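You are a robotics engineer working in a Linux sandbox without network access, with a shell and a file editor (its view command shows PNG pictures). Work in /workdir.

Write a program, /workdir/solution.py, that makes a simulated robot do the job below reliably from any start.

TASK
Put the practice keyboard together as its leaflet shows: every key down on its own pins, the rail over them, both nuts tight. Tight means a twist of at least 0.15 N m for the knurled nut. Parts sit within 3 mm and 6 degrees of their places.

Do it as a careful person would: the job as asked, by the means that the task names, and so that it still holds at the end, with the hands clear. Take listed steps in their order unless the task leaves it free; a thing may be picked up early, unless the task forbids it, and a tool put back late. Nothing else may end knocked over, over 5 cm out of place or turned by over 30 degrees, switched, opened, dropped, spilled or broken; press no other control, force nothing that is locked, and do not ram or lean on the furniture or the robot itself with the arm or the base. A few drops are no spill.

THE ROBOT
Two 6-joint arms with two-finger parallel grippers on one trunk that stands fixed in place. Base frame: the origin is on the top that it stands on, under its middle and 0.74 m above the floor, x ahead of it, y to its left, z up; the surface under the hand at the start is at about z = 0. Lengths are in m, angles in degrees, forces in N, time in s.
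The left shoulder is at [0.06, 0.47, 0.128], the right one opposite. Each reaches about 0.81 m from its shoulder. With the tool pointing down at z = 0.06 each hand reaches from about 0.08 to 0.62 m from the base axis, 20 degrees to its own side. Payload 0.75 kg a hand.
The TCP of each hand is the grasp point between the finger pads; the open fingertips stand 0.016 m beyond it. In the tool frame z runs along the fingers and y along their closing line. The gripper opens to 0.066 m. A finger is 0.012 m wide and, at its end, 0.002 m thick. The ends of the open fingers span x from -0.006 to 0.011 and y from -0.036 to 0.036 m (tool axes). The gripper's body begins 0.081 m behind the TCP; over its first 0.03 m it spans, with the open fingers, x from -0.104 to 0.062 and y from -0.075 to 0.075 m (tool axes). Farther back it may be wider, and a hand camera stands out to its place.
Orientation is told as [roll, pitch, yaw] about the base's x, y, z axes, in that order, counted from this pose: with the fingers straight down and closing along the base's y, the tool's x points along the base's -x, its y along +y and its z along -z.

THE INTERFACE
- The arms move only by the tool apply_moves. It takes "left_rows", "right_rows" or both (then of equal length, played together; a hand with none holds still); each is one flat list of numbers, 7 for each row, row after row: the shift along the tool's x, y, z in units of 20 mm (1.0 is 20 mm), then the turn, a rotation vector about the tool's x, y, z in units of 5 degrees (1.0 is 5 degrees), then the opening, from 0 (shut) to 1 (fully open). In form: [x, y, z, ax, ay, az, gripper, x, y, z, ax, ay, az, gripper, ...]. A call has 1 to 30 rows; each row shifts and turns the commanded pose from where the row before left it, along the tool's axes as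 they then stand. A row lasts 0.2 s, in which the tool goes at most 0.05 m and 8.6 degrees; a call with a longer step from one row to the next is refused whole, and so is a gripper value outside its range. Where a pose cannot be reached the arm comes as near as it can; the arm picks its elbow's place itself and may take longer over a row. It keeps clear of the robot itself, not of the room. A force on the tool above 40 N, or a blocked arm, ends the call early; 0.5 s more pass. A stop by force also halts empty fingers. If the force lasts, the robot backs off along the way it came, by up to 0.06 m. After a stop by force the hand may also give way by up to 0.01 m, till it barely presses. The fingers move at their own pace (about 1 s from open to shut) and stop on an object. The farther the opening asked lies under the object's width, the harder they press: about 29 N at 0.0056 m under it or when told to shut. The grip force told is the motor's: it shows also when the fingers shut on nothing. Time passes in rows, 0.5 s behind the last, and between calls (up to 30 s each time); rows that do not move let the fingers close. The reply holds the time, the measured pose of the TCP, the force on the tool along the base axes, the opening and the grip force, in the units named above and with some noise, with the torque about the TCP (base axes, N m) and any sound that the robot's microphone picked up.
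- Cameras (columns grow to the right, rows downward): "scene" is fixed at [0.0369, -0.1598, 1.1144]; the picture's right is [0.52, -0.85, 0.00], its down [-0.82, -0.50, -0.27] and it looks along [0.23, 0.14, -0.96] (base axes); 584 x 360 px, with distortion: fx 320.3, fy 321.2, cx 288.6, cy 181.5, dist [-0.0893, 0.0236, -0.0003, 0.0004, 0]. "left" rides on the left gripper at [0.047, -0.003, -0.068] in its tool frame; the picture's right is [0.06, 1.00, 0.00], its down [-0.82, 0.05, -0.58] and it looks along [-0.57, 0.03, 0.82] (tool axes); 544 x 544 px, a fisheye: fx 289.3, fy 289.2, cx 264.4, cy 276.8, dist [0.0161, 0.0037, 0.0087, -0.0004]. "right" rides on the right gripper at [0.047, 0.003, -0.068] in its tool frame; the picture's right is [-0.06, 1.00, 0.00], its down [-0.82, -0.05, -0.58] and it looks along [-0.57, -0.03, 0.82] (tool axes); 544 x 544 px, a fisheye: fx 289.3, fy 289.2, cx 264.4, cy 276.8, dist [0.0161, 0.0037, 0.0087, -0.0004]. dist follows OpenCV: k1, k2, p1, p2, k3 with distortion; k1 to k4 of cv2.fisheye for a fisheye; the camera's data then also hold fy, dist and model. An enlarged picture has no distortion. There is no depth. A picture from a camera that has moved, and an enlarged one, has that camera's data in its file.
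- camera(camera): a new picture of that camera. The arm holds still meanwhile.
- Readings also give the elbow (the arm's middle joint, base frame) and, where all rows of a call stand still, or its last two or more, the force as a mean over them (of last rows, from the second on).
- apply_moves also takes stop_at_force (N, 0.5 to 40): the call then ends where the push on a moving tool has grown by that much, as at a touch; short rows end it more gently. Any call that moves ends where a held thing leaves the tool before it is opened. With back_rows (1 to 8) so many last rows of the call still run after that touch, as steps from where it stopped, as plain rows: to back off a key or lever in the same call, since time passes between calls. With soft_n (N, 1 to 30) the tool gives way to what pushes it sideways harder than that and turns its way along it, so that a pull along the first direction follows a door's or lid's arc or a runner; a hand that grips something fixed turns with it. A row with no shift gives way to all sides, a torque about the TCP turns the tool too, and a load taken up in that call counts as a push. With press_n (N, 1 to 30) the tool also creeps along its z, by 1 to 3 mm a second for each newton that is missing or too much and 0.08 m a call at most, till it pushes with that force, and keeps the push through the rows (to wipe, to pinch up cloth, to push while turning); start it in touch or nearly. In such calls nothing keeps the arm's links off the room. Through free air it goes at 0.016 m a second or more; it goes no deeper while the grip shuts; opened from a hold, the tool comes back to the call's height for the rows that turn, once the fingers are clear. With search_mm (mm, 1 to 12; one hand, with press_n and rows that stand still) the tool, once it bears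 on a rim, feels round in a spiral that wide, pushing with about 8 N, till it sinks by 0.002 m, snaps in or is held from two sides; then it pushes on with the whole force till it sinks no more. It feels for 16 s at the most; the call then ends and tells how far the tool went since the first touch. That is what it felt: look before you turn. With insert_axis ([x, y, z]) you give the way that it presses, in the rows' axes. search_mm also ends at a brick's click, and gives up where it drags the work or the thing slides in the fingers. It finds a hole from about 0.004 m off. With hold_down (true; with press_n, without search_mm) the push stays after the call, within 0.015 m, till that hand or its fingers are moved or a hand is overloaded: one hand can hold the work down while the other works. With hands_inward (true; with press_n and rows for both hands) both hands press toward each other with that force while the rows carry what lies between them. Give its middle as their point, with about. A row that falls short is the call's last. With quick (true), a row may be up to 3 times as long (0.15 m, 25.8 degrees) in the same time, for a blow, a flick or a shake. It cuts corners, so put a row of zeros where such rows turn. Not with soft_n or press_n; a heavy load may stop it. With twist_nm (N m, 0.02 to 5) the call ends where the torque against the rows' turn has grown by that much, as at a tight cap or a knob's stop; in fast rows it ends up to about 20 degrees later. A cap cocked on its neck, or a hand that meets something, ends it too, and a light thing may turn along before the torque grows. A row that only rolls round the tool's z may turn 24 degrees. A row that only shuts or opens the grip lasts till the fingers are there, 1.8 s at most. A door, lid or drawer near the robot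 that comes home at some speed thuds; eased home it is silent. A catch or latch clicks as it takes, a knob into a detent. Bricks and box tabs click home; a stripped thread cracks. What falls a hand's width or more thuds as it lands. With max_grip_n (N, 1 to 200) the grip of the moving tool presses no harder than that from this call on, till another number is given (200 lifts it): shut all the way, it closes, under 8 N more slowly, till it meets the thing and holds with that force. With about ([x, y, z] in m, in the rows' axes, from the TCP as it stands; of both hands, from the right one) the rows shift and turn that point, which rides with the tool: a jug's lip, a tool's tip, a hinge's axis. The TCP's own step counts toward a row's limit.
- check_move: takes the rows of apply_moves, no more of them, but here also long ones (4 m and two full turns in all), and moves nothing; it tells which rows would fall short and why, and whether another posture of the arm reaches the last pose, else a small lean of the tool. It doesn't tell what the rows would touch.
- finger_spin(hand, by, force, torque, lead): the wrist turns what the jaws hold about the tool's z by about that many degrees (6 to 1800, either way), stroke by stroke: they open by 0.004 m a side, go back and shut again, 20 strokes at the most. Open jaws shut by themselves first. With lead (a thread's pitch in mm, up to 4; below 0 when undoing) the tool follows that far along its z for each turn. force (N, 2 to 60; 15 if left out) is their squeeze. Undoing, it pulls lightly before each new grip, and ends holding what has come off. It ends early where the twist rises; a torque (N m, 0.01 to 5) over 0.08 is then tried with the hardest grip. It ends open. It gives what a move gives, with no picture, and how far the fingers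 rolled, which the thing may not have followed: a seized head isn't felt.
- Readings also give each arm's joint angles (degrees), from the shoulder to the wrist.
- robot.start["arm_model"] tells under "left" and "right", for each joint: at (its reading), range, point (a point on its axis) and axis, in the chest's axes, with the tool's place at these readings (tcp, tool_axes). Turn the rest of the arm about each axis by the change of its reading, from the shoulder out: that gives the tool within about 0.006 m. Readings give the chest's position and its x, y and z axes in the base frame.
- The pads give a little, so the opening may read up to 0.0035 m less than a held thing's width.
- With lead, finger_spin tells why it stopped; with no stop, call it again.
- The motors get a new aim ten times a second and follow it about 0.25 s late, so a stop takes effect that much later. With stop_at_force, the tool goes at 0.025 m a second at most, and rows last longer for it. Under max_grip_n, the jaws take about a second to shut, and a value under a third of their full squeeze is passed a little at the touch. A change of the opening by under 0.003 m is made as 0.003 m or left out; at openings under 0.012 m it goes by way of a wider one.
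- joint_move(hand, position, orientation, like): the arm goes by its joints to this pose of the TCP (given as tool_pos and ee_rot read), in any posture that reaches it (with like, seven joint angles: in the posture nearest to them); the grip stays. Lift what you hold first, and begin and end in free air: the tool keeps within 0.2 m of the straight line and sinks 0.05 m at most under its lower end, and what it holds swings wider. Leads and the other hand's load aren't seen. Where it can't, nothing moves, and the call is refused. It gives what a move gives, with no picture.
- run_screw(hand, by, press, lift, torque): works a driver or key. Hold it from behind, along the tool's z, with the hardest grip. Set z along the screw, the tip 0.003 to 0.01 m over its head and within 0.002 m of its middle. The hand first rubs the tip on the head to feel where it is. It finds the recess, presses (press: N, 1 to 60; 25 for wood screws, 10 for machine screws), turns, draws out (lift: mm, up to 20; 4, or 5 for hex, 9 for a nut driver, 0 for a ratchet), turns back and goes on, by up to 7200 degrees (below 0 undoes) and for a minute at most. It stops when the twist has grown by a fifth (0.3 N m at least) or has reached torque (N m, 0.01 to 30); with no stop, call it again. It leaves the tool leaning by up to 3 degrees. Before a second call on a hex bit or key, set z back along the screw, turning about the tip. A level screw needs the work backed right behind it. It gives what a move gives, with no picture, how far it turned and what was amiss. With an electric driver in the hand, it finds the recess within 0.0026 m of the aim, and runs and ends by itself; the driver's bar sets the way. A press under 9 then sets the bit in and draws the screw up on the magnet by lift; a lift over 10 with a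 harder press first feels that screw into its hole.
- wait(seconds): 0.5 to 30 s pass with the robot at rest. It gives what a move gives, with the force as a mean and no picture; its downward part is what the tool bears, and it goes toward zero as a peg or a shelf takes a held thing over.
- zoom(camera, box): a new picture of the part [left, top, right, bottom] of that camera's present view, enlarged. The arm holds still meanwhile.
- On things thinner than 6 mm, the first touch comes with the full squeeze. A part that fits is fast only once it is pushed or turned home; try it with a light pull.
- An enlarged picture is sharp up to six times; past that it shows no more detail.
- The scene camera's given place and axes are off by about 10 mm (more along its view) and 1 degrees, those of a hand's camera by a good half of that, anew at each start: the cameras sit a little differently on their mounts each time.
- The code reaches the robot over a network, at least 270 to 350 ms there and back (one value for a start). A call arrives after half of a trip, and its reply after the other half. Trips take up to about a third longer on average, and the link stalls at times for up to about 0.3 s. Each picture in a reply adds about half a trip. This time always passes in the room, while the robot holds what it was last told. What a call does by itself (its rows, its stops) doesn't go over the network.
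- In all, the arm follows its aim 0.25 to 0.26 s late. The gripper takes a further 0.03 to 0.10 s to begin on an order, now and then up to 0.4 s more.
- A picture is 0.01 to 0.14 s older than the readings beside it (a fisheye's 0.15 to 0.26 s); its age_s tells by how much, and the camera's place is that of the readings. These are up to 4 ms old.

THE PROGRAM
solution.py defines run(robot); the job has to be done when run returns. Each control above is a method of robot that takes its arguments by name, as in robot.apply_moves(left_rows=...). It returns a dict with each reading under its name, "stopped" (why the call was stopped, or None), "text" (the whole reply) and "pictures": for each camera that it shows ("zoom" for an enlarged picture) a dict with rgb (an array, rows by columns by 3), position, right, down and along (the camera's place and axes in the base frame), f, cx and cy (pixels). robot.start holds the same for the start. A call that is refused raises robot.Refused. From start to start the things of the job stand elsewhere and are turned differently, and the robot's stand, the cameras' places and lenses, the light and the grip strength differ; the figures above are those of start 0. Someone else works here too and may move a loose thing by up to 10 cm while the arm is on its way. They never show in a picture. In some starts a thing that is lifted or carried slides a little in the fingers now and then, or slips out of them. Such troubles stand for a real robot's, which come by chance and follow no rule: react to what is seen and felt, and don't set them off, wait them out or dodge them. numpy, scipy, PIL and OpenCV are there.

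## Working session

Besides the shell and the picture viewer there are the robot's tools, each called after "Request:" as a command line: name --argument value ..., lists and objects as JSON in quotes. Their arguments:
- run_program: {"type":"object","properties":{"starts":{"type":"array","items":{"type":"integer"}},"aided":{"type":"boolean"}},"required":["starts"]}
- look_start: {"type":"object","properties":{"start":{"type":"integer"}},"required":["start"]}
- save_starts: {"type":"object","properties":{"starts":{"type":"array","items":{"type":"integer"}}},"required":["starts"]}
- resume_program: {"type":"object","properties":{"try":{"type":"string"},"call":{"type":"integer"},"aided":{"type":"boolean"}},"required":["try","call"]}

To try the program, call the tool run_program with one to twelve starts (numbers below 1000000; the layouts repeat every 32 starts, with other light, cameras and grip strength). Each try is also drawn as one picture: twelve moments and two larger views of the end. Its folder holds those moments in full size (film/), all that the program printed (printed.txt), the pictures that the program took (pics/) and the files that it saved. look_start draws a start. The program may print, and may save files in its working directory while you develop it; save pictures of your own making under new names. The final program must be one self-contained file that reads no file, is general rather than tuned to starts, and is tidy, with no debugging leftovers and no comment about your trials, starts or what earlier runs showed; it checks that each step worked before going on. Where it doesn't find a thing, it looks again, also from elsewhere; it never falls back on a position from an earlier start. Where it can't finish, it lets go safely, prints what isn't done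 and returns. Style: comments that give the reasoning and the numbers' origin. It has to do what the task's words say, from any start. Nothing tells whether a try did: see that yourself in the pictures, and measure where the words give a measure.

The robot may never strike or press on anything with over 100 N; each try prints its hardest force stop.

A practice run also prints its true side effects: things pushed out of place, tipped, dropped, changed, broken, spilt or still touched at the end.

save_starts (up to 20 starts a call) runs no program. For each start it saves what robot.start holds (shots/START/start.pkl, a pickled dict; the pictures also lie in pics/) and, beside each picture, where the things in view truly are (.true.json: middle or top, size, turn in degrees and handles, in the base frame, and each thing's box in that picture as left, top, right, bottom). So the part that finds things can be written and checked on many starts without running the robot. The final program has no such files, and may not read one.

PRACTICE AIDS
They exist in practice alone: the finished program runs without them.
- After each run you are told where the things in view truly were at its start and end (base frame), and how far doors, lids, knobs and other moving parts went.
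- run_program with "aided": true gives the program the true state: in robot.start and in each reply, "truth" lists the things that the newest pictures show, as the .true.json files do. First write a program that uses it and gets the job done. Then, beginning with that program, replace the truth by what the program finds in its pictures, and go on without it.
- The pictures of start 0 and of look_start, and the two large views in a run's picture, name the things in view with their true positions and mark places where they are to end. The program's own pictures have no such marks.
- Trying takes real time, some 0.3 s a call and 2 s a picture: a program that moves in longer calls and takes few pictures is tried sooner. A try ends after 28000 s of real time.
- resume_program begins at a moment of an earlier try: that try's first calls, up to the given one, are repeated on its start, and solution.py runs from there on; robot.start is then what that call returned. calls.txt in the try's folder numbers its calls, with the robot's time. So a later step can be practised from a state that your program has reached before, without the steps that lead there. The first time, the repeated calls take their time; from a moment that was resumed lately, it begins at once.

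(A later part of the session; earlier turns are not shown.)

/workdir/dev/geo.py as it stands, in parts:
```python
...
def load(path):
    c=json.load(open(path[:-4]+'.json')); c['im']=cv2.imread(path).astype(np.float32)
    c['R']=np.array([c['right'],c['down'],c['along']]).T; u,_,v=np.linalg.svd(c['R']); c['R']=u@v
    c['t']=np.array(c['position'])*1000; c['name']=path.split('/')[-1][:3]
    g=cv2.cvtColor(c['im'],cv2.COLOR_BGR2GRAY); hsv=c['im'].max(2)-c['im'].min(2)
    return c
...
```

```bash
cd /workdir; python3 -c "
import cv2, numpy as np
ims=[]
for s in range(32):
    im=cv2.imread(f'shots/{s}/pics/000_{\"right\" if s%2==0 else \"left\"}.png')[:400]
    im=cv2.resize(im,None,fx=0.62,fy=0.62,interpolation=cv2.INTER_AREA)
    cv2.putText(im,str(s),(5,20),0,0.7,(0,255,255),2)
    ims.append(im)
ims+=[ims[0]*0]*3
cv2.imwrite('pics/a.png',np.vstack([np.hstack(ims[i:i+5]) for i in range(0,35,5)]))
import pickle
for s in range(0,32,3):
    d=pickle.load(open(f'shots/{s}/start.pkl','rb'))
    print(s,[(c,p['rgb'].shape,p['f'],p['cx'],p['cy'],np.array(p['dist']).tolist()) for c,p in d['pictures'].items() if c!='scene'][:1], d['pictures']['scene']['position'],d['pictures']['scene']['f'])
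"
```

```text
0 [('right', (544, 544, 3), 289.3, 264.4, 276.8, [0.0161, 0.0037, 0.0087, -0.0004])] [ 0.0369 -0.1598  1.1144] 320.3
3 [('right', (544, 544, 3), 289.3, 264.4, 276.8, [0.0161, 0.0037, 0.0087, -0.0004])] [ 0.084  -0.5746  0.9318] 295.3
6 [('right', (544, 544, 3), 289.3, 264.4, 276.8, [0.0161, 0.0037, 0.0087, -0.0004])] [-0.1971  0.6166  1.267 ] 432.6
9 [('right', (544, 544, 3), 289.3, 264.4, 276.8, [0.0161, 0.0037, 0.0087, -0.0004])] [0.069  0.2596 1.0934] 335.5
12 [('right', (544, 544, 3), 289.3, 264.4, 276.8, [0.0161, 0.0037, 0.0087, -0.0004])] [-0.2111  0.0988  1.4489] 449.3
15 [('right', (544, 544, 3), 289.3, 264.4, 276.8, [0.0161, 0.0037, 0.0087, -0.0004])] [-0.2519 -0.163   1.4691] 449.3
18 [('right', (544, 544, 3), 289.3, 264.4, 276.8, [0.0161, 0.0037, 0.0087, -0.0004])] [-0.2874  0.7642  1.052 ] 449.3
21 [('right', (544, 544, 3), 289.3, 264.4, 276.8, [0.0161, 0.0037, 0.0087, -0.0004])] [0.0667 0.1756 1.1212] 280.7
24 [('right', (544, 544, 3), 289.3, 264.4, 276.8, [0.0161, 0.0037, 0.0087, -0.0004])] [-0.0556 -0.3368  1.1581] 353.9
27 [('right', (544, 544, 3), 289.3, 264.4, 276.8, [0.0161, 0.0037, 0.0087, -0.0004])] [ 0.0167 -0.0882  1.2377] 449.3
30 [('right', (544, 544, 3), 289.3, 264.4, 276.8, [0.0161, 0.0037, 0.0087, -0.0004])] [-0.1575 -0.7702  1.2503] 390.3
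```

View /workdir/pics/a.png

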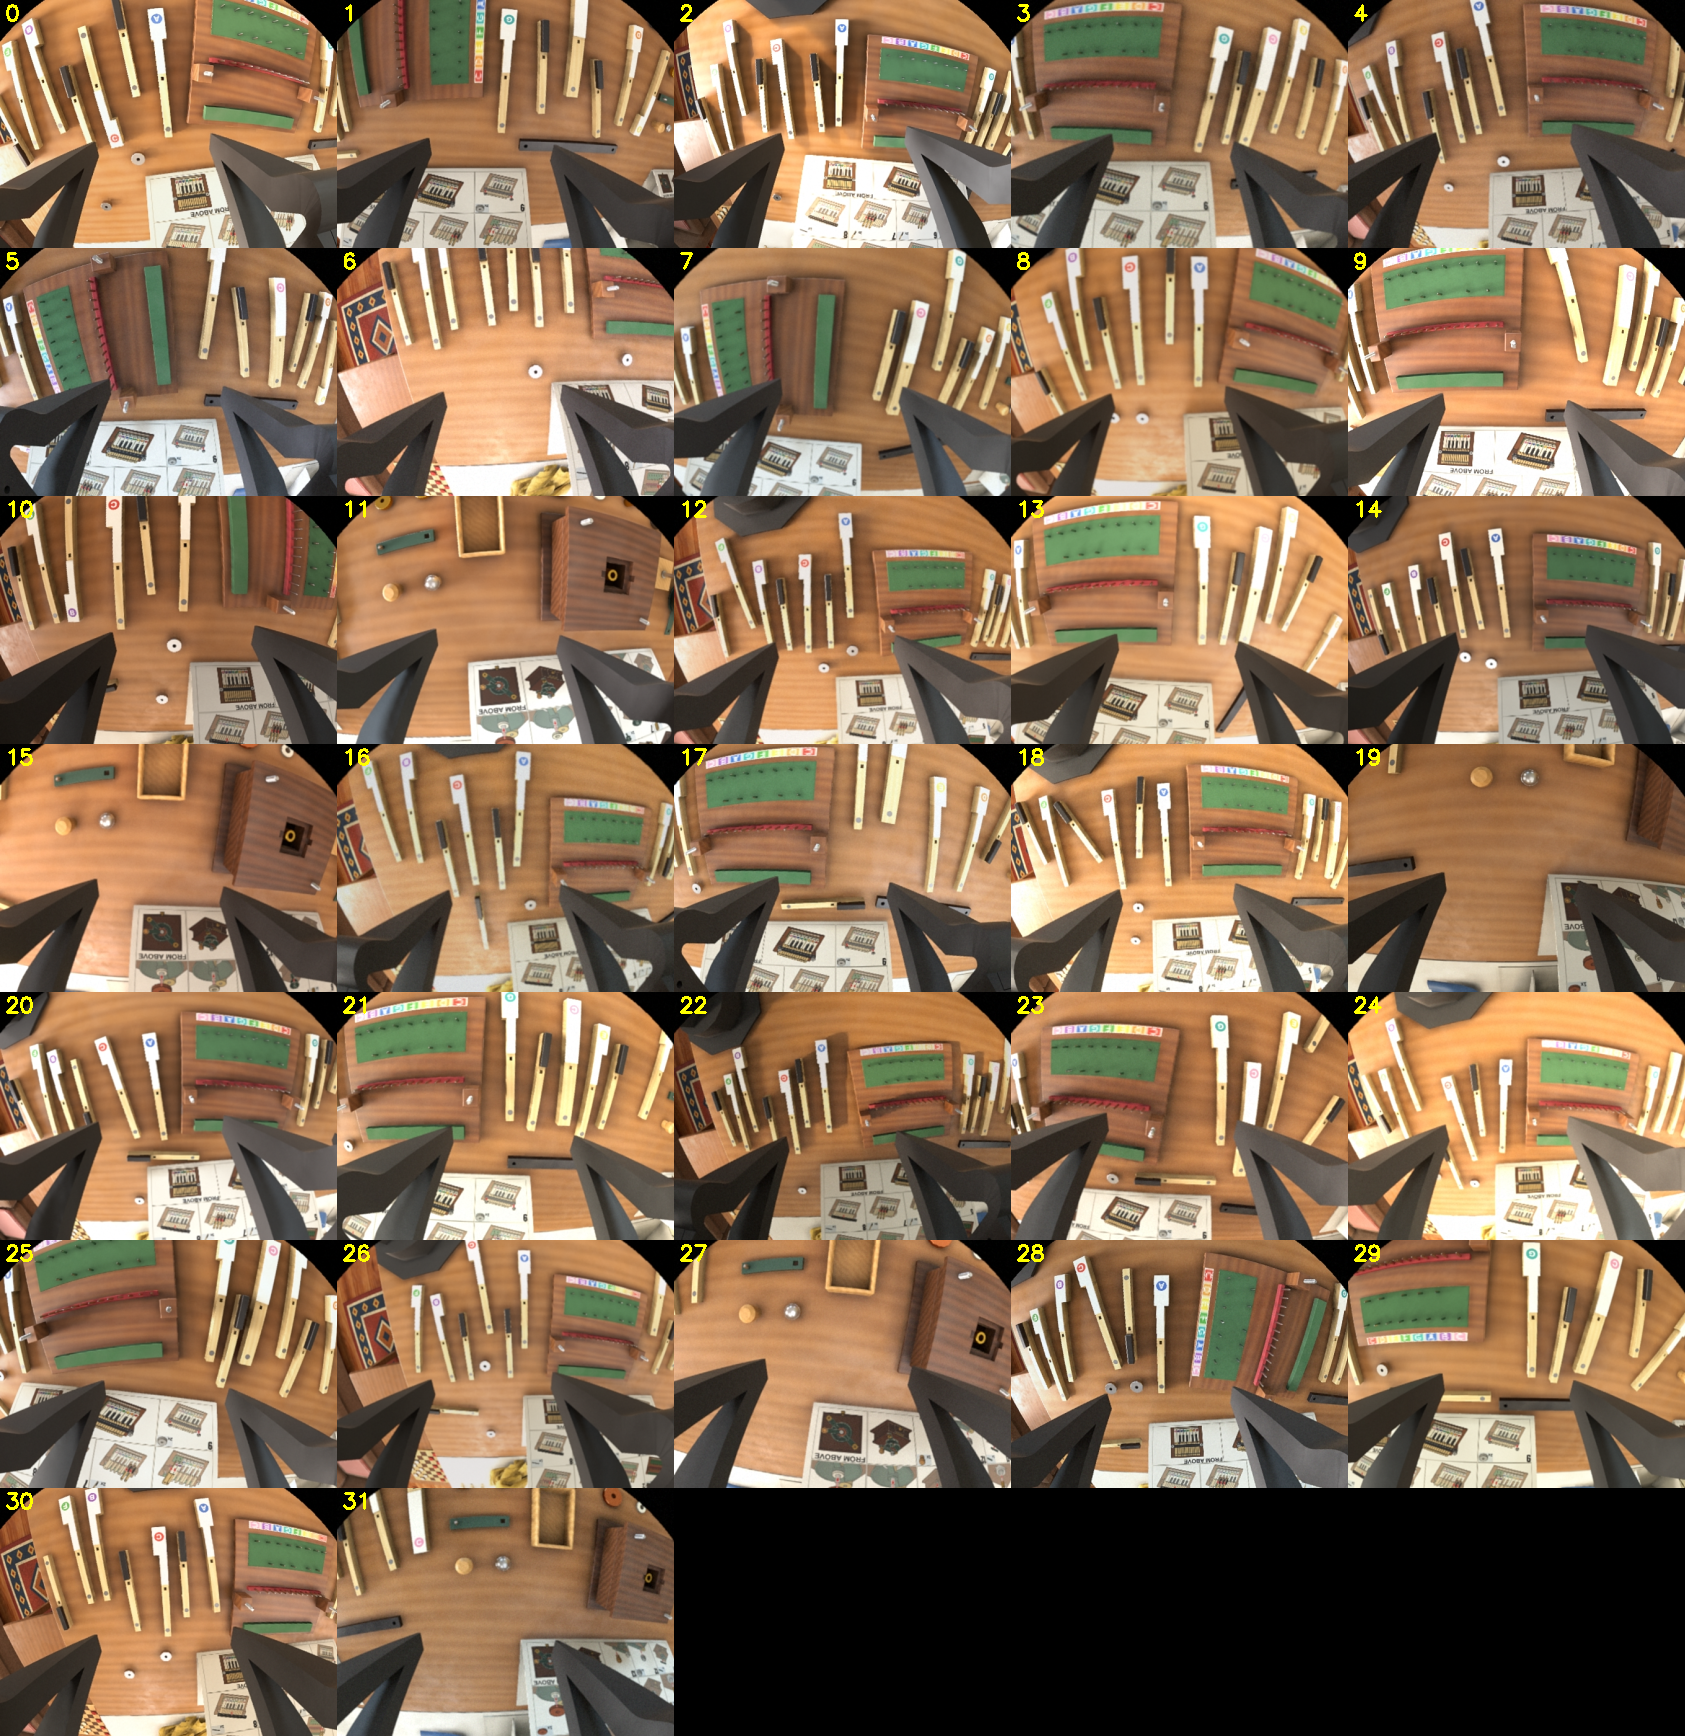

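```bash
cd /workdir; cat > dev/k1.py <<'EOF'
import numpy as np, cv2, pickle
from scipy.spatial.transform import Rotation
np.set_printoptions(precision=2,suppress=True,linewidth=200)
RAD=np.pi/180
def shift(x=0.,y=0.,z=0.):
    T=np.eye(4); T[:3,3]=x,y,z; return T
def turn(axis,deg):
    c,s=np.cos(deg*RAD),np.sin(deg*RAD); i,j={'x':(1,2),'y':(2,0),'z':(0,1)}[axis]
    T=np.eye(4); T[i,i]=T[j,j]=c; T[i,j],T[j,i]=-s,s; return T
def inv(T):
    U=np.eye(4); U[:3,:3]=T[:3,:3].T; U[:3,3]=-T[:3,:3].T@T[:3,3]; return U
def nudge(v):
    T=shift(*v[:3]); T[:3,:3]=Rotation.from_rotvec(np.asarray(v[3:])*RAD).as_matrix(); return T
def gap(T):
    return np.r_[T[:3,3],Rotation.from_matrix(T[:3,:3]).as_rotvec()/RAD]
def moved(T,P): return np.asarray(P,float)@T[:3,:3].T+T[:3,3]
def wrap(a): return (a+180)%360-180
DOWN=turn('y',180)
SHOULDER={'left':np.array([60,470,128.1]),'right':np.array([60,-470,128.1])}
UPPER=(59.55,300.); FORE=300.; HAND=199.7
def links(side,q):
    A=shift(*SHOULDER[side])@turn('z',q[0]); B=A@turn('y',q[1]); C=B@shift(UPPER[0],0,UPPER[1])@turn('y',q[2]-90)
    D=C@shift(FORE)@turn('x',q[3]); E=D@turn('y',q[4]); F=E@shift(HAND)@turn('x',q[5])@turn('y',90)
    return A,B,C,D,E,F
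def fk(side,q): return links(side,q)[-1]
def ik(side,T):
    w=T[:3,3]-HAND*T[:3,2]-SHOULDER[side]; h=np.arctan2(w[1],w[0])/RAD; r=np.hypot(w[0],w[1]); d=np.linalg.norm(w); u=np.hypot(*UPPER)
    if d>=u+FORE: return None
    lean=np.arctan2(*UPPER)/RAD
    s=np.arctan2(r,w[2])/RAD-np.arccos((u*u+d*d-FORE**2)/(2*u*d))/RAD-lean
    e=180-np.arccos((u*u+FORE**2-d*d)/(2*u*FORE))/RAD+lean
    M=(inv(turn('z',h)@turn('y',s+e-90))@T@turn('y',-90))[:3,:3]
    return np.array([h,s,e,np.arctan2(M[1,0],-M[2,0])/RAD,np.arccos(np.clip(M[0,0],-1,1))/RAD,np.arctan2(M[0,1],M[0,2])/RAD])
def pose(p,yaw=0,pitch=0,roll=0): return shift(*p)@turn('z',yaw)@turn('y',pitch)@turn('x',roll)@DOWN
def read_pose(r,side):
    a=r[side+'_ee_rot']; return pose(np.array(r[side+'_tool_pos'])*1000,a[2],a[1],a[0])
def cam_pose(pic):
    T=shift(*(np.array(pic['position'])*1000)); u,_,v=np.linalg.svd(np.array([pic['right'],pic['down'],pic['along']]).T); T[:3,:3]=u@v; return T
class Arm:
    def __init__(s,robot,side):
        s.robot=robot; s.side=side; s.last=robot.start; s.cmd=read_pose(s.last,side); s.grip=1.0
    def pose(s): return read_pose(s.last,s.side)
    def q(s): return ik(s.side,s.pose())
    def play(s,poses,hold=0,**kw):
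        rows=[]
        for T in poses:
            g=gap(inv(s.cmd)@T); rows.append(list(g[:3]/20)+list(g[3:]/5)+[s.grip]); s.cmd=T
        rows+=[[0]*6+[s.grip]]*hold
        for i in range(0,len(rows),30):
            s.last=s.robot.apply_moves(**{s.side+'_rows':[float(v) for r in rows[i:i+30] for v in r]},**kw)
        return s.last
    def go(s,T,step=30,hold=0,**kw):
        assert ik(s.side,T) is not None,'reach'
        g=gap(inv(s.cmd)@T); n=int(max(1,np.ceil(np.linalg.norm(g[:3])/step),np.ceil(np.linalg.norm(g[3:])/7)))
        return s.play([s.cmd@nudge(g*(i+1)/n) for i in range(n)],hold,**kw)
    def goq(s,q,n=None,hold=0):
        q0=ik(s.side,s.cmd)
        if n is None: n=int(np.ceil(abs(q-q0).max()/3))
        n=max(n,1)
        return s.play([fk(s.side,q0+(q-q0)*(i+1)/n) for i in range(n)],hold)
if __name__=='__main__':
    for st in (0,2,7):
        d=pickle.load(open(f'shots/{st}/start.pkl','rb'))
        for side in ('left','right'):
            T=read_pose(d,side); q=ik(side,T); print(q,d['arm_model'][side]['at'],gap(inv(fk(side,q))@T).round(3))
            np.set_printoptions(precision=3); print('   ',gap(inv(T)@cam_pose(d['pictures'][side])))
EOF
python3 dev/k1.py
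sed '/^if __name__/,$d' dev/k1.py > solution.py; cat >> solution.py <<'EOF'
def run(robot):
    log=[]
    def snap(a,tag,zoom=False):
        p=robot.camera(camera=a.side)['pictures'][a.side]
        z=robot.zoom(camera=a.side,box=[122,10,422,310])['pictures']['zoom'] if zoom else None
        log.append(dict(side=a.side,tag=tag,cmd=a.cmd,read={k:v for k,v in a.last.items() if k!='pictures'},pic=p,zoom=z))
    R=Arm(robot,'right'); L=Arm(robot,'left')
    L.go(pose([300,400,220]))
    rng=np.random.default_rng(0)
    for a,sg in ((R,-1),(L,1)):
        n=0
        while n<22:
            yaw=rng.uniform(-120,120)-sg*30; pitch=rng.uniform(-25,30); roll=rng.uniform(-20,20)
            T=pose([0,0,0],yaw,pitch,roll); d=T[:3,:3]@[-0.26,0,0.96]; dist=rng.uniform(190,270)
            T[:3,3]=np.array([305,-25,15])+rng.uniform(-40,40,3)*[1,1,0]-dist*d-T[:3,:3]@[47,0,-68]
            q=ik(a.side,T)
            if q is None or q[2]<35 or abs(q[5])>165 or q[4]>118 or T[2,3]<105 or T[0,3]>360: continue
            n+=1; a.goq(q,hold=2); snap(a,'cal',n%3==0)
        a.goq(ik(a.side,pose([310,-25+sg*40,120],0,10)),hold=2); snap(a,'start')
        q0=ik(a.side,a.cmd)
        for j in range(6):
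            for v in (2,1,0,-1,-2,-1,0):
                q=q0.copy(); q[j]+=v*(1.5 if j>2 else 1); a.goq(q,hold=1); snap(a,f'j{j} {v}')
        a.goq(ik(a.side,pose([300,sg*400,220])))
    pickle.dump(log,open('log.pkl','wb'))
EOF
```

```text
[-53.4   24.01  57.36  -0.06  99.56 -53.1 ] [53.41, 23.96, 0.0, 57.42, 0.06, 99.54, 53.09] [-0. -0.  0.  0. -0. -0.]
    [ 47.196  -2.614 -67.946 -28.216 -26.518  83.606]
[40.476  6.205 83.036 -0.07  91.604 40.271] [40.47, 6.26, 0.0, 82.96, -0.08, 91.7, 40.18] [ 0. -0.  0. -0. -0. -0.]
    [ 47.61    3.641 -69.047 -26.928 -28.608  90.166]
[ -0.16   -2.729  81.292   0.1   102.138  -0.139] [0.18, -2.65, 0.0, 81.19, -0.07, 102.22, 0.12] [ 0.  0. -0. -0.  0. -0.]
    [ 46.833  -2.681 -67.938 -28.024 -26.424  83.62 ]
[ 24.989 -17.025  94.649  -0.017 103.047  25.184] [24.93, -17.05, 0.0, 94.7, 0.0, 103.08, 25.14] [ 0.  0.  0.  0.  0. -0.]
    [ 48.337   3.273 -68.916 -26.808 -28.519  90.283]
[-63.544  38.061  33.362   0.051 109.561 -63.224] [63.53, 38.05, 0.0, 33.35, 0.03, 109.58, 63.21] [ 0. -0. -0.  0. -0.  0.]
    [ 46.956  -2.874 -68.127 -28.067 -26.449  83.615]
[  4.583  -8.613  80.142  -0.048 109.177   4.467] [4.59, -8.62, 0.0, 80.15, -0.09, 109.2, 4.42] [ 0.  0. -0.  0.  0. -0.]
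    [ 47.838   3.362 -68.827 -26.872 -28.578  90.218]
```

Request:
run_program --starts '[0]'

```text
start 0: the program ran to its end; ended at 461 s after 293 calls; force stops 0; side effects: none; picture: runs/006_start0/film.png
truly, at the start (base frame, m): key bed middle [0.305, -0.025, 0.038], turned -99.0 degrees; red dot key middle [0.324, -0.293, 0.009], turned 94.0 degrees; sharp key middle [0.318, 0.201, 0.014], turned -89.0 degrees; orange dot key middle [0.32, 0.385, 0.009], turned -90.0 degrees; sharp key middle [0.268, -0.243, 0.014], turned -87.0 degrees; yellow dot key middle [0.308, 0.327, 0.009], turned -101.0 degrees; green dot key middle [0.299, -0.454, 0.009], turned -93.0 degrees; sharp key middle [0.354, -0.505, 0.014], turned 100.0 degrees; teal dot key middle [0.333, 0.15, 0.009], turned -87.0 degrees; sharp key middle [0.4, 0.46, 0.014], turned -106.0 degrees; blue dot key middle [0.32, -0.193, 0.009], turned -90.0 degrees; sharp key middle [0.354, -0.339, 0.014], turned -87.0 degrees; purple dot key middle [0.28, -0.387, 0.009], turned -84.0 degrees; pink dot key middle [0.292, 0.255, 0.009], turned -82.0 degrees; key stop rail middle [0.475, 0.265, 0.006], turned -90.0 degrees; knurled nut middle [0.571, -0.351, 0.007], turned 68.0 degrees
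truly, at the end (base frame, m): key bed middle [0.305, -0.025, 0.038], turned -99.0 degrees; red dot key middle [0.324, -0.293, 0.009], turned 94.0 degrees; sharp key middle [0.318, 0.201, 0.014], turned -89.0 degrees; orange dot key middle [0.32, 0.385, 0.009], turned -90.0 degrees; sharp key middle [0.268, -0.243, 0.014], turned -87.0 degrees; yellow dot key middle [0.308, 0.327, 0.009], turned -101.0 degrees; green dot key middle [0.299, -0.454, 0.009], turned -93.0 degrees; sharp key middle [0.354, -0.505, 0.014], turned 100.0 degrees; teal dot key middle [0.333, 0.15, 0.009], turned -87.0 degrees; sharp key middle [0.4, 0.46, 0.014], turned -106.0 degrees; blue dot key middle [0.32, -0.193, 0.009], turned -90.0 degrees; sharp key middle [0.354, -0.339, 0.014], turned -87.0 degrees; purple dot key middle [0.28, -0.387, 0.009], turned -84.0 degrees; pink dot key middle [0.292, 0.255, 0.009], turned -82.0 degrees; key stop rail middle [0.475, 0.265, 0.006], turned -90.0 degrees; knurled nut middle [0.571, -0.351, 0.007], turned 68.0 degrees
```

```bash
cd /workdir; ls -la runs/006_start0 | head -20; cat > dev/v1.py <<'EOF'
COLOUR=dict(table=(205,135,78),plate=(165,102,66),felt=(85,135,80),cloth=(170,58,62),paper=(255,255,250),wood=(245,215,145),ivory=(255,255,245),
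 ebony=(58,50,47),lead=(150,140,135),steel=(215,210,205),rail=(55,50,50),hole=(60,35,20),
 red=(245,85,75),orange=(255,165,75),yellow=(255,235,90),green=(115,205,85),teal=(70,200,180),blue=(85,135,220),purple=(185,100,200),pink=(255,190,210))
NOTES=['red','orange','yellow','green','teal','blue','purple','pink']
class Shape:
    def __init__(s,parts,step=2.5):
        s.parts=parts
        s.box=np.array([p[1:7] for p in parts],float).reshape(-1,3,2); s.round=np.array([len(p)>7 for p in parts])
        s.colour=np.array([COLOUR[p[0]] for p in parts],float)
        P=[];T=[]
        for b,rd in zip(s.box,s.round):
            size=b[:,1]-b[:,0]
            if rd:
                a=np.linspace(0,2*np.pi,int(np.pi*size[0]/step*1.5)+4,endpoint=False)
                for z in b[2][(size[2]<2):]:
                    P+=list(np.c_[b[0].mean()+size[0]/2*np.cos(a),b[1].mean()+size[0]/2*np.sin(a),z+0*a]); T+=list(np.c_[-np.sin(a),np.cos(a),0*a])
                continue
            for ax in range(3):
                if size[ax]<3: continue
                n=max(2,int(size[ax]/step)); u,v=[k for k in range(3) if k!=ax]
                for cu in b[u]:
                    for cv in b[v][int(v==2 and size[2]<2):]:
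                        p=np.zeros((n,3)); p[:,u]=cu; p[:,v]=cv; p[:,ax]=b[ax,0]+size[ax]*(np.arange(n)+1)/(n+1)
                        P+=list(p); T+=[np.eye(3)[ax]]*n
        s.P,s.T=np.array(P),np.array(T)
    def cast(s,o,d):
        with np.errstate(all='ignore'):
            t=(s.box-o[:,None])[None].astype(np.float32)/d[:,None,:,None].astype(np.float32)
            near,far=np.minimum(t[...,0],t[...,1]),np.maximum(t[...,0],t[...,1])
            lo,hi=near.max(2),far.min(2)
            if s.round.any():
                b=s.box[s.round]; c=b[:,:2].mean(2)-o[:2]; r=(b[:,0,1]-b[:,0,0])/2; dd=(d[:,:2]**2).sum(1)[:,None]
                m=d[:,:2]@c.T/dd; w=np.sqrt(m*m-((c*c).sum(1)-r*r)/dd)
                lo[:,s.round]=np.maximum(lo[:,s.round],m-w); hi[:,s.round]=np.minimum(hi[:,s.round],m+w)
            lo=np.where((lo<hi)&(lo>0),lo,np.inf)
        k=lo.argmin(1); return lo[np.arange(len(k)),k],k
class View:
    def __init__(s,pic):
        s.rgb=np.asarray(pic['rgb'],np.float32); s.f=np.array([pic['f'],pic.get('fy',pic['f'])]); s.c=np.array([pic['cx'],pic['cy']])
        s.k=pic['dist'] if pic.get('model')=='fisheye' else None
        s.size=np.array(s.rgb.shape[1::-1])
    def bend(s,th): k=s.k; t=th*th; return th*(1+t*(k[0]+t*(k[1]+t*(k[2]+t*k[3]))))
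    def project(s,X):
        if s.k is None: return s.c+s.f*X[...,:2]/np.maximum(X[...,2:],1e-3)
        r=np.linalg.norm(X[...,:2],axis=-1,keepdims=True)+1e-9
        return s.c+s.f*X[...,:2]/r*s.bend(np.minimum(np.arctan2(r,X[...,2:]),1.6))
    def rays(s,uv):
        m=(uv-s.c)/s.f
        if s.k is None: d=np.c_[m,np.ones(len(m))]; return d/np.linalg.norm(d,axis=1,keepdims=True)
        r=np.linalg.norm(m,axis=1,keepdims=True)+1e-9; g=np.linspace(0,1.6,400); th=np.interp(r,s.bend(g),g)
        return np.c_[m/r*np.sin(th),np.cos(th)]
    def inside(s,uv,margin=4):
        ok=((uv>=margin)&(uv<=s.size-1-margin)).all(-1)
        return ok if s.k is None else ok&(np.linalg.norm(uv-s.c,axis=-1)<300-margin)
    def at(s,uv): 
        uv=uv.astype(np.float32); return cv2.remap(s.rgb,uv[...,0],uv[...,1],cv2.INTER_LINEAR,borderMode=cv2.BORDER_REPLICATE)
def look_up(scene,d):
    depth=np.full(len(d),np.inf); col=np.full((len(d),3),np.nan)
    for shape,T in scene:
        t,k=shape.cast(inv(T)[:3,3],d@T[:3,:3]); m=t<depth; depth[m]=t[m]; col[m]=shape.colour[k[m]]
    return depth,col
def whiten(g):
    l=g.mean(-1,keepdims=True); return (g-l)+0.35*l
def edges(view,shape,T,others,reach):
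    X=moved(T,shape.P); uv=view.project(X); keep=np.flatnonzero(view.inside(uv)&(X[:,2]>10)); X,uv=X[keep],uv[keep]
    dist=np.linalg.norm(X,axis=1); t=view.project(X+0.1*shape.T[keep]@T[:3,:3].T)-uv; ln=np.linalg.norm(t,axis=1); t/=ln[:,None]+1e-9; n=t[:,::-1]*[1,-1]
    scene=[(shape,T)]+others
    da,ca=look_up(scene,view.rays(uv+1.5*n)); db,cb=look_up(scene,view.rays(uv-1.5*n))
    want=whiten(2*(ca-cb)/(ca+cb+20)); size=np.linalg.norm(want,axis=1)
    ok=(look_up(scene,X/dist[:,None])[0]>dist-0.8)&(size>0.15)&(ln*dist/view.f[0]>0.03)
    keep,uv,t,n,want,size,dist=[a[ok] for a in (keep,uv,t,n,want,size,dist)]
    if len(keep)<5: return None
    R=int(np.clip(reach*view.f[0]/np.median(dist),3,60)); s=np.arange(-R-3,R+3.01,0.5)
    line=uv[:,None]+s[:,None]*n[:,None]
    prof=sum(view.at(line+k*t[:,None]) for k in (-1.5,-0.5,0.5,1.5))/4
    hi,lo=prof[:,10:],prof[:,:-10]; s=s[5:-5]; step=prof[:,7:-3]-prof[:,3:-7]
    g=whiten(2*(hi-lo)/(hi+lo+20)); along=(g*want[:,None]).sum(2)/size[:,None]; cos=along/(np.linalg.norm(g,axis=2)+0.02)
    score=np.clip(along/size[:,None]*1.5,0,1)*np.clip((cos-0.5)/0.35,0,1)
    m=np.linalg.norm(step,axis=2); a,b,c=m[:,:-2],m[:,1:-1],m[:,2:]
    score=score[:,1:-1]*((b>=a)&(b>c)&view.inside(line[:,6:-6],2)); pos=s[1:-1]+0.25*np.clip((a-c)/(a-2*b+c-1e-6),-1,1)
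    top=np.argsort(-score*np.exp(-0.3*(pos/R)**2),axis=1)[:,:4]
    return dict(keep=keep,P=shape.P[keep],uv=uv,n=n,pos=np.take_along_axis(pos,top,1),score=np.take_along_axis(score,top,1),px=view.f[0]/dist)
def fit(views,shape,T,others,sd,reaches=(8,3,1.2),prior=None):
    prior=T if prior is None else prior; W=np.diag(1/np.asarray(sd,float)**2) if np.ndim(sd)==1 else sd
    for reach in reaches:
        E=[(v,e) for v in views for e in [edges(v,shape,T,others,reach)] if e]
        if not E: return T,0.,W,[]
        for sigma in np.geomspace(reach/2,reach/5,6):
            H=W.copy(); b=-W@gap(inv(prior)@T); hit=[]
            for v,e in E:
                def off(U): return ((v.project(moved(U,e['P']))-e['uv'])*e['n']).sum(1)
                now=off(T); J=np.stack([(off(T@nudge(d))-now)/0.02 for d in np.eye(6)*0.02],1)
                sg=np.hypot(sigma*e['px'],0.6); r=e['pos']-now[:,None]; w=e['score']*np.exp(-0.5*(r/sg[:,None])**2)
                tot=w.sum(1); res=(w*r).sum(1)/(tot+1e-9); wt=tot/(tot+0.15); hit.append(tot)
                e['wt']=wt; e['res']=res
                wt=wt/sg**2/6
                H+=J.T@(J*wt[:,None]); b+=J.T@(wt*res)
            T=T@nudge(np.linalg.solve(H,b))
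    return T,float(np.mean(np.concatenate(hit)>0.3)),H,E
def overlay(view,e,scale=1.5):
    im=cv2.resize(view.rgb[...,::-1],None,fx=scale,fy=scale,interpolation=cv2.INTER_CUBIC).clip(0,255).astype(np.uint8)
    for u,w in zip(e['uv'],e['wt']):
        u=((u+0.5)*scale).astype(int); cv2.circle(im,tuple(map(int,u)),1,(255,255,0) if w>0.6 else (255,0,255),-1)
    return im
TABLE=Shape([('table',-2000,2000,-2000,2000,-20,0)],1000)
def bed_parts():
    p=[('plate',-120,120,-119,119,0,10),('paper',-94,94,-117,-104,10,10.1),('felt',-95,95,-95,-33,10,11),('cloth',-95,95,5.5,13.5,10,22),('felt',-95,95,84.7,107,10,20.4)]
    for s in (-1,1): p+=[('plate',s*108.2-10.7,s*108.2+10.7,18.8,44,10,45),('steel',s*108-4,s*108+4,27.5,35.5,45,72,1)]
    for i,n in enumerate(NOTES): x=-82.25+23.5*i; p.append((n,x-10.3,x+10.3,-115.7,-105.3,10.1,10.15))
    return p
BED=Shape(bed_parts())
EOF
cat > dev/t1.py <<'EOF'
exec(open('dev/k1.py').read().split('if __name__')[0]); exec(open('dev/v1.py').read())
import time,glob
log=pickle.load(open(glob.glob('runs/006_start0/**/log.pkl',recursive=True)[0],'rb'))
Tb=shift(305,-25,0)@turn('z',-99)
ims=[]
for i,l in enumerate(log):
    t=time.time()
    v=View(l['pic']); T0=inv(cam_pose(l['pic']))@Tb
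    if l['tag'][0]=='j': T0=inv(cam_pose(l['pic']))@last
    T=T0
    for k in range(2 if l['tag'][0]!='j' else 0): T,q,H,E=fit([v],BED,T,[(TABLE,T)],[30]*3+[8]*3,(30,15))
    T,q,H,E=fit([v],BED,T,[(TABLE,T)],[30]*3+[8]*3,(6,3,1.5,1))
    l['T']=T;l['q']=q; l['H']=H; last=cam_pose(l['pic'])@T
    s=''
    if l['zoom'] is not None:
        Tz,qz,Hz,Ez=fit([View(l['zoom'])],BED,T,[(TABLE,T)],[30]*3+[8]*3,(3,1.5,1)); s=f'zoom {qz:.2f} {gap(inv(T)@Tz)}'; l['Tz']=Tz
    if l['tag'][0]!='j': print(i,l['side'],l['tag'],f'{q:.2f}',len(E[0][1]['P']),gap(inv(Tb)@cam_pose(l['pic'])@T),f'{time.time()-t:.2f}',s)
    if i in (0,2,5,22): ims.append(overlay(v,E[0][1]))
    del l['pic']['rgb']; l['zoom']=None
cv2.imwrite('pics/a.png',np.vstack([np.hstack(ims[:2]),np.hstack(ims[2:])]))
pickle.dump(log,open('dev/cal0.pkl','wb'))
EOF
python3 dev/t1.py
```

```text
total 126948
drwxr-xr-x 4 agent agent      4096 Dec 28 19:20 .
drwxr-xr-x 6 agent agent      4096 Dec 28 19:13 ..
-rw-r--r-- 1 agent agent      6134 Jan  1  1970 calls.txt
drwxr-xr-x 2 agent agent      4096 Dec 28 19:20 film
-rw-r--r-- 1 agent agent   1777957 Jan  1  1970 film.png
-rw-r--r-- 1 agent agent 128168110 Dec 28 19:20 log.pkl
drwxr-xr-x 2 agent agent     12288 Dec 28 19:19 pics
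-rw-r--r-- 1 agent agent         0 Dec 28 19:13 printed.txt
-rw-r--r-- 1 agent agent      4556 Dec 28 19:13 solution.pyTraceback (most recent call last):
  File "/workdir/dev/t1.py", line 1, in <module>
    exec(open('dev/k1.py').read().split('if __name__')[0]); exec(open('dev/v1.py').read())
                                                            ~~~~^^^^^^^^^^^^^^^^^^^^^^^^^^
  File "<string>", line 111, in <module>
  File "<string>", line 15, in __init__
TypeError: slice indices must be integers or None or have an __index__ method
```

```bash
cd /workdir; sed -i 's/b\[2\]\[(size\[2\]<2):\]/b[2][int(size[2]<2):]/' dev/v1.py; python3 dev/t1.py; df -h /workdir | tail -1
```

```text
0 right cal 0.72 708 [ 3.08 22.22  5.54  3.76 -3.23  3.42] 0.25 
1 right cal 0.56 969 [  9.26  11.07 -15.83   3.01  -3.75   4.57] 0.27 
2 right cal 0.59 939 [ 8.11  9.62 -6.94  3.86 -2.67  3.6 ] 0.31 zoom 0.60 [ 0.88  0.44  0.5  -0.09  0.49  0.12]
3 right cal 0.67 948 [10.85 12.62 -8.87  3.48 -3.08  3.89] 0.25 
4 right cal 0.65 945 [ 7.7  24.18 -0.53  4.02 -3.45  3.11] 0.25 
5 right cal 0.67 942 [-0.34 25.46  7.38  4.11 -3.07  2.22] 0.31 zoom 0.67 [ 0.38 -0.5   0.21  0.12  0.4   0.24]
6 right cal 0.62 881 [ 13.32  14.16 -11.05   3.4   -3.6    4.44] 0.23 
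7 right cal 0.60 942 [-3.46 22.38  7.69  4.7  -2.07  2.54] 0.26 
8 right cal 0.61 1016 [14.7  12.36 -9.88  3.22 -3.08  3.18] 0.30 zoom 0.63 [-0.02  0.38  0.2  -0.57  0.25  0.19]
9 right cal 0.61 823 [ 12.97  10.65 -13.53   2.91  -3.44   4.64] 0.22 
10 right cal 0.60 1081 [ 12.22   4.44 -20.67   2.93  -4.     4.93] 0.24 
11 right cal 0.57 991 [ 0.44 13.59 -7.88  4.11 -3.73  4.43] 0.31 zoom 0.54 [ 0.17 -0.42  0.35  0.03  0.15  0.08]
12 right cal 0.69 854 [10.03 24.14 -0.76  4.11 -2.78  3.25] 0.23 
13 right cal 0.59 902 [11.83 15.23 -9.69  3.25 -3.19  3.67] 0.23 
14 right cal 0.53 936 [  5.17  13.28 -11.03   3.1   -3.47   3.93] 0.30 zoom 0.55 [-0.16 -0.61 -0.04 -0.15  0.09  0.23]
15 right cal 0.72 810 [ 15.54  -2.86 -16.79   2.54  -2.94   5.23] 0.21 
16 right cal 0.64 953 [ 14.26   7.6  -15.11   2.79  -3.37   4.67] 0.24 
17 right cal 0.60 1030 [ 3.66 23.77 -4.43  4.5  -3.49  3.15] 0.31 zoom 0.64 [ 0.68 -0.48  0.77 -0.23  0.21  0.06]
18 right cal 0.66 942 [ 7.64  6.63 -7.4   3.5  -2.28  4.3 ] 0.26 
19 right cal 0.69 999 [ 4.11 21.63 -0.59  3.78 -3.04  4.04] 0.26 
20 right cal 0.64 945 [ 9.72 12.2  -5.55  3.42 -3.2   3.21] 0.32 zoom 0.64 [0.54 0.44 0.49 0.1  0.86 0.24]
21 right cal 0.58 993 [ 2.69 19.8  -2.81  4.03 -3.42  3.1 ] 0.29 
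22 right start 0.65 942 [13.99  7.44 -8.5   2.47 -2.72  4.29] 0.26 
65 left cal 0.48 944 [11.83  7.05  0.93  3.48 -0.86 -2.41] 0.28 
66 left cal 0.56 1016 [12.71  4.84  1.44  3.49 -0.43 -1.98] 0.27 
67 left cal 0.62 517 [11.27 -2.79  4.22  2.75  0.17 -3.53] 0.22 zoom 0.59 [-0.16  0.19  0.27  0.1   0.21  0.08]
68 left cal 0.68 1026 [15.87  1.27  6.4   2.98 -0.58 -2.99] 0.29 
69 left cal 0.72 680 [13.04  0.49  5.05  1.94 -0.21 -3.12] 0.21 
70 left cal 0.69 944 [16.61  1.84  6.16  3.03 -0.67 -2.85] 0.33 zoom 0.63 [-0.59 -0.02  0.08  0.07 -0.18  0.03]
71 left cal 0.66 913 [ 7.83  2.45 -0.19  3.59  0.25 -2.39] 0.29 
72 left cal 0.76 803 [10.16  5.7   5.07  3.24  0.2  -2.84] 0.24 
73 left cal 0.67 581 [ 4.59  4.11 -2.98  4.03 -0.02 -2.08] 0.25 zoom 0.74 [-0.1   0.21  0.29 -0.02  0.12  0.03]
74 left cal 0.71 913 [15.77  0.61  7.69  2.42  0.03 -3.39] 0.28 
75 left cal 0.78 833 [11.08  1.15  4.07  2.27 -0.04 -2.93] 0.25 
76 left cal 0.68 874 [12.85  0.82  2.    2.68 -0.56 -2.5 ] 0.33 zoom 0.67 [-0.65  0.08  0.13 -0.01 -0.22  0.04]
77 left cal 0.67 955 [ 7.79  7.11  4.37  4.27  0.26 -2.69] 0.27 
78 left cal 0.69 944 [20.03  2.3   6.62  2.   -0.76 -3.18] 0.27 
79 left cal 0.69 832 [15.56  1.11  3.75  2.5  -0.8  -2.98] 0.33 zoom 0.68 [-0.65 -0.01  0.15 -0.04 -0.01  0.02]
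80 left cal 0.70 914 [ 7.9   5.77  2.4   3.76  0.07 -2.67] 0.27 
81 left cal 0.69 946 [13.05  3.69  7.07  3.25  0.01 -2.83] 0.29 
82 left cal 0.67 882 [11.07  3.1   2.13  3.35 -0.68 -2.53] 0.32 zoom 0.66 [-0.07 -0.07  0.32 -0.14  0.33  0.14]
83 left cal 0.71 913 [17.44  0.44  5.31  2.01 -0.65 -3.34] 0.28 
84 left cal 0.65 1015 [ 7.86  2.82 -2.05  3.5  -0.32 -2.04] 0.29 
85 left cal 0.62 1044 [12.51  3.27  7.52  3.45  0.11 -3.31] 0.36 zoom 0.59 [0.21 0.32 0.45 0.04 0.04 0.06]
86 left cal 0.71 847 [13.27  1.52  4.09  1.86 -0.22 -2.72] 0.26 
87 left start 0.66 855 [ 9.07 -1.27 -0.51  2.71 -0.31 -2.43] 0.27 
/dev/vda        252G  1.8G   80G   3% /
```

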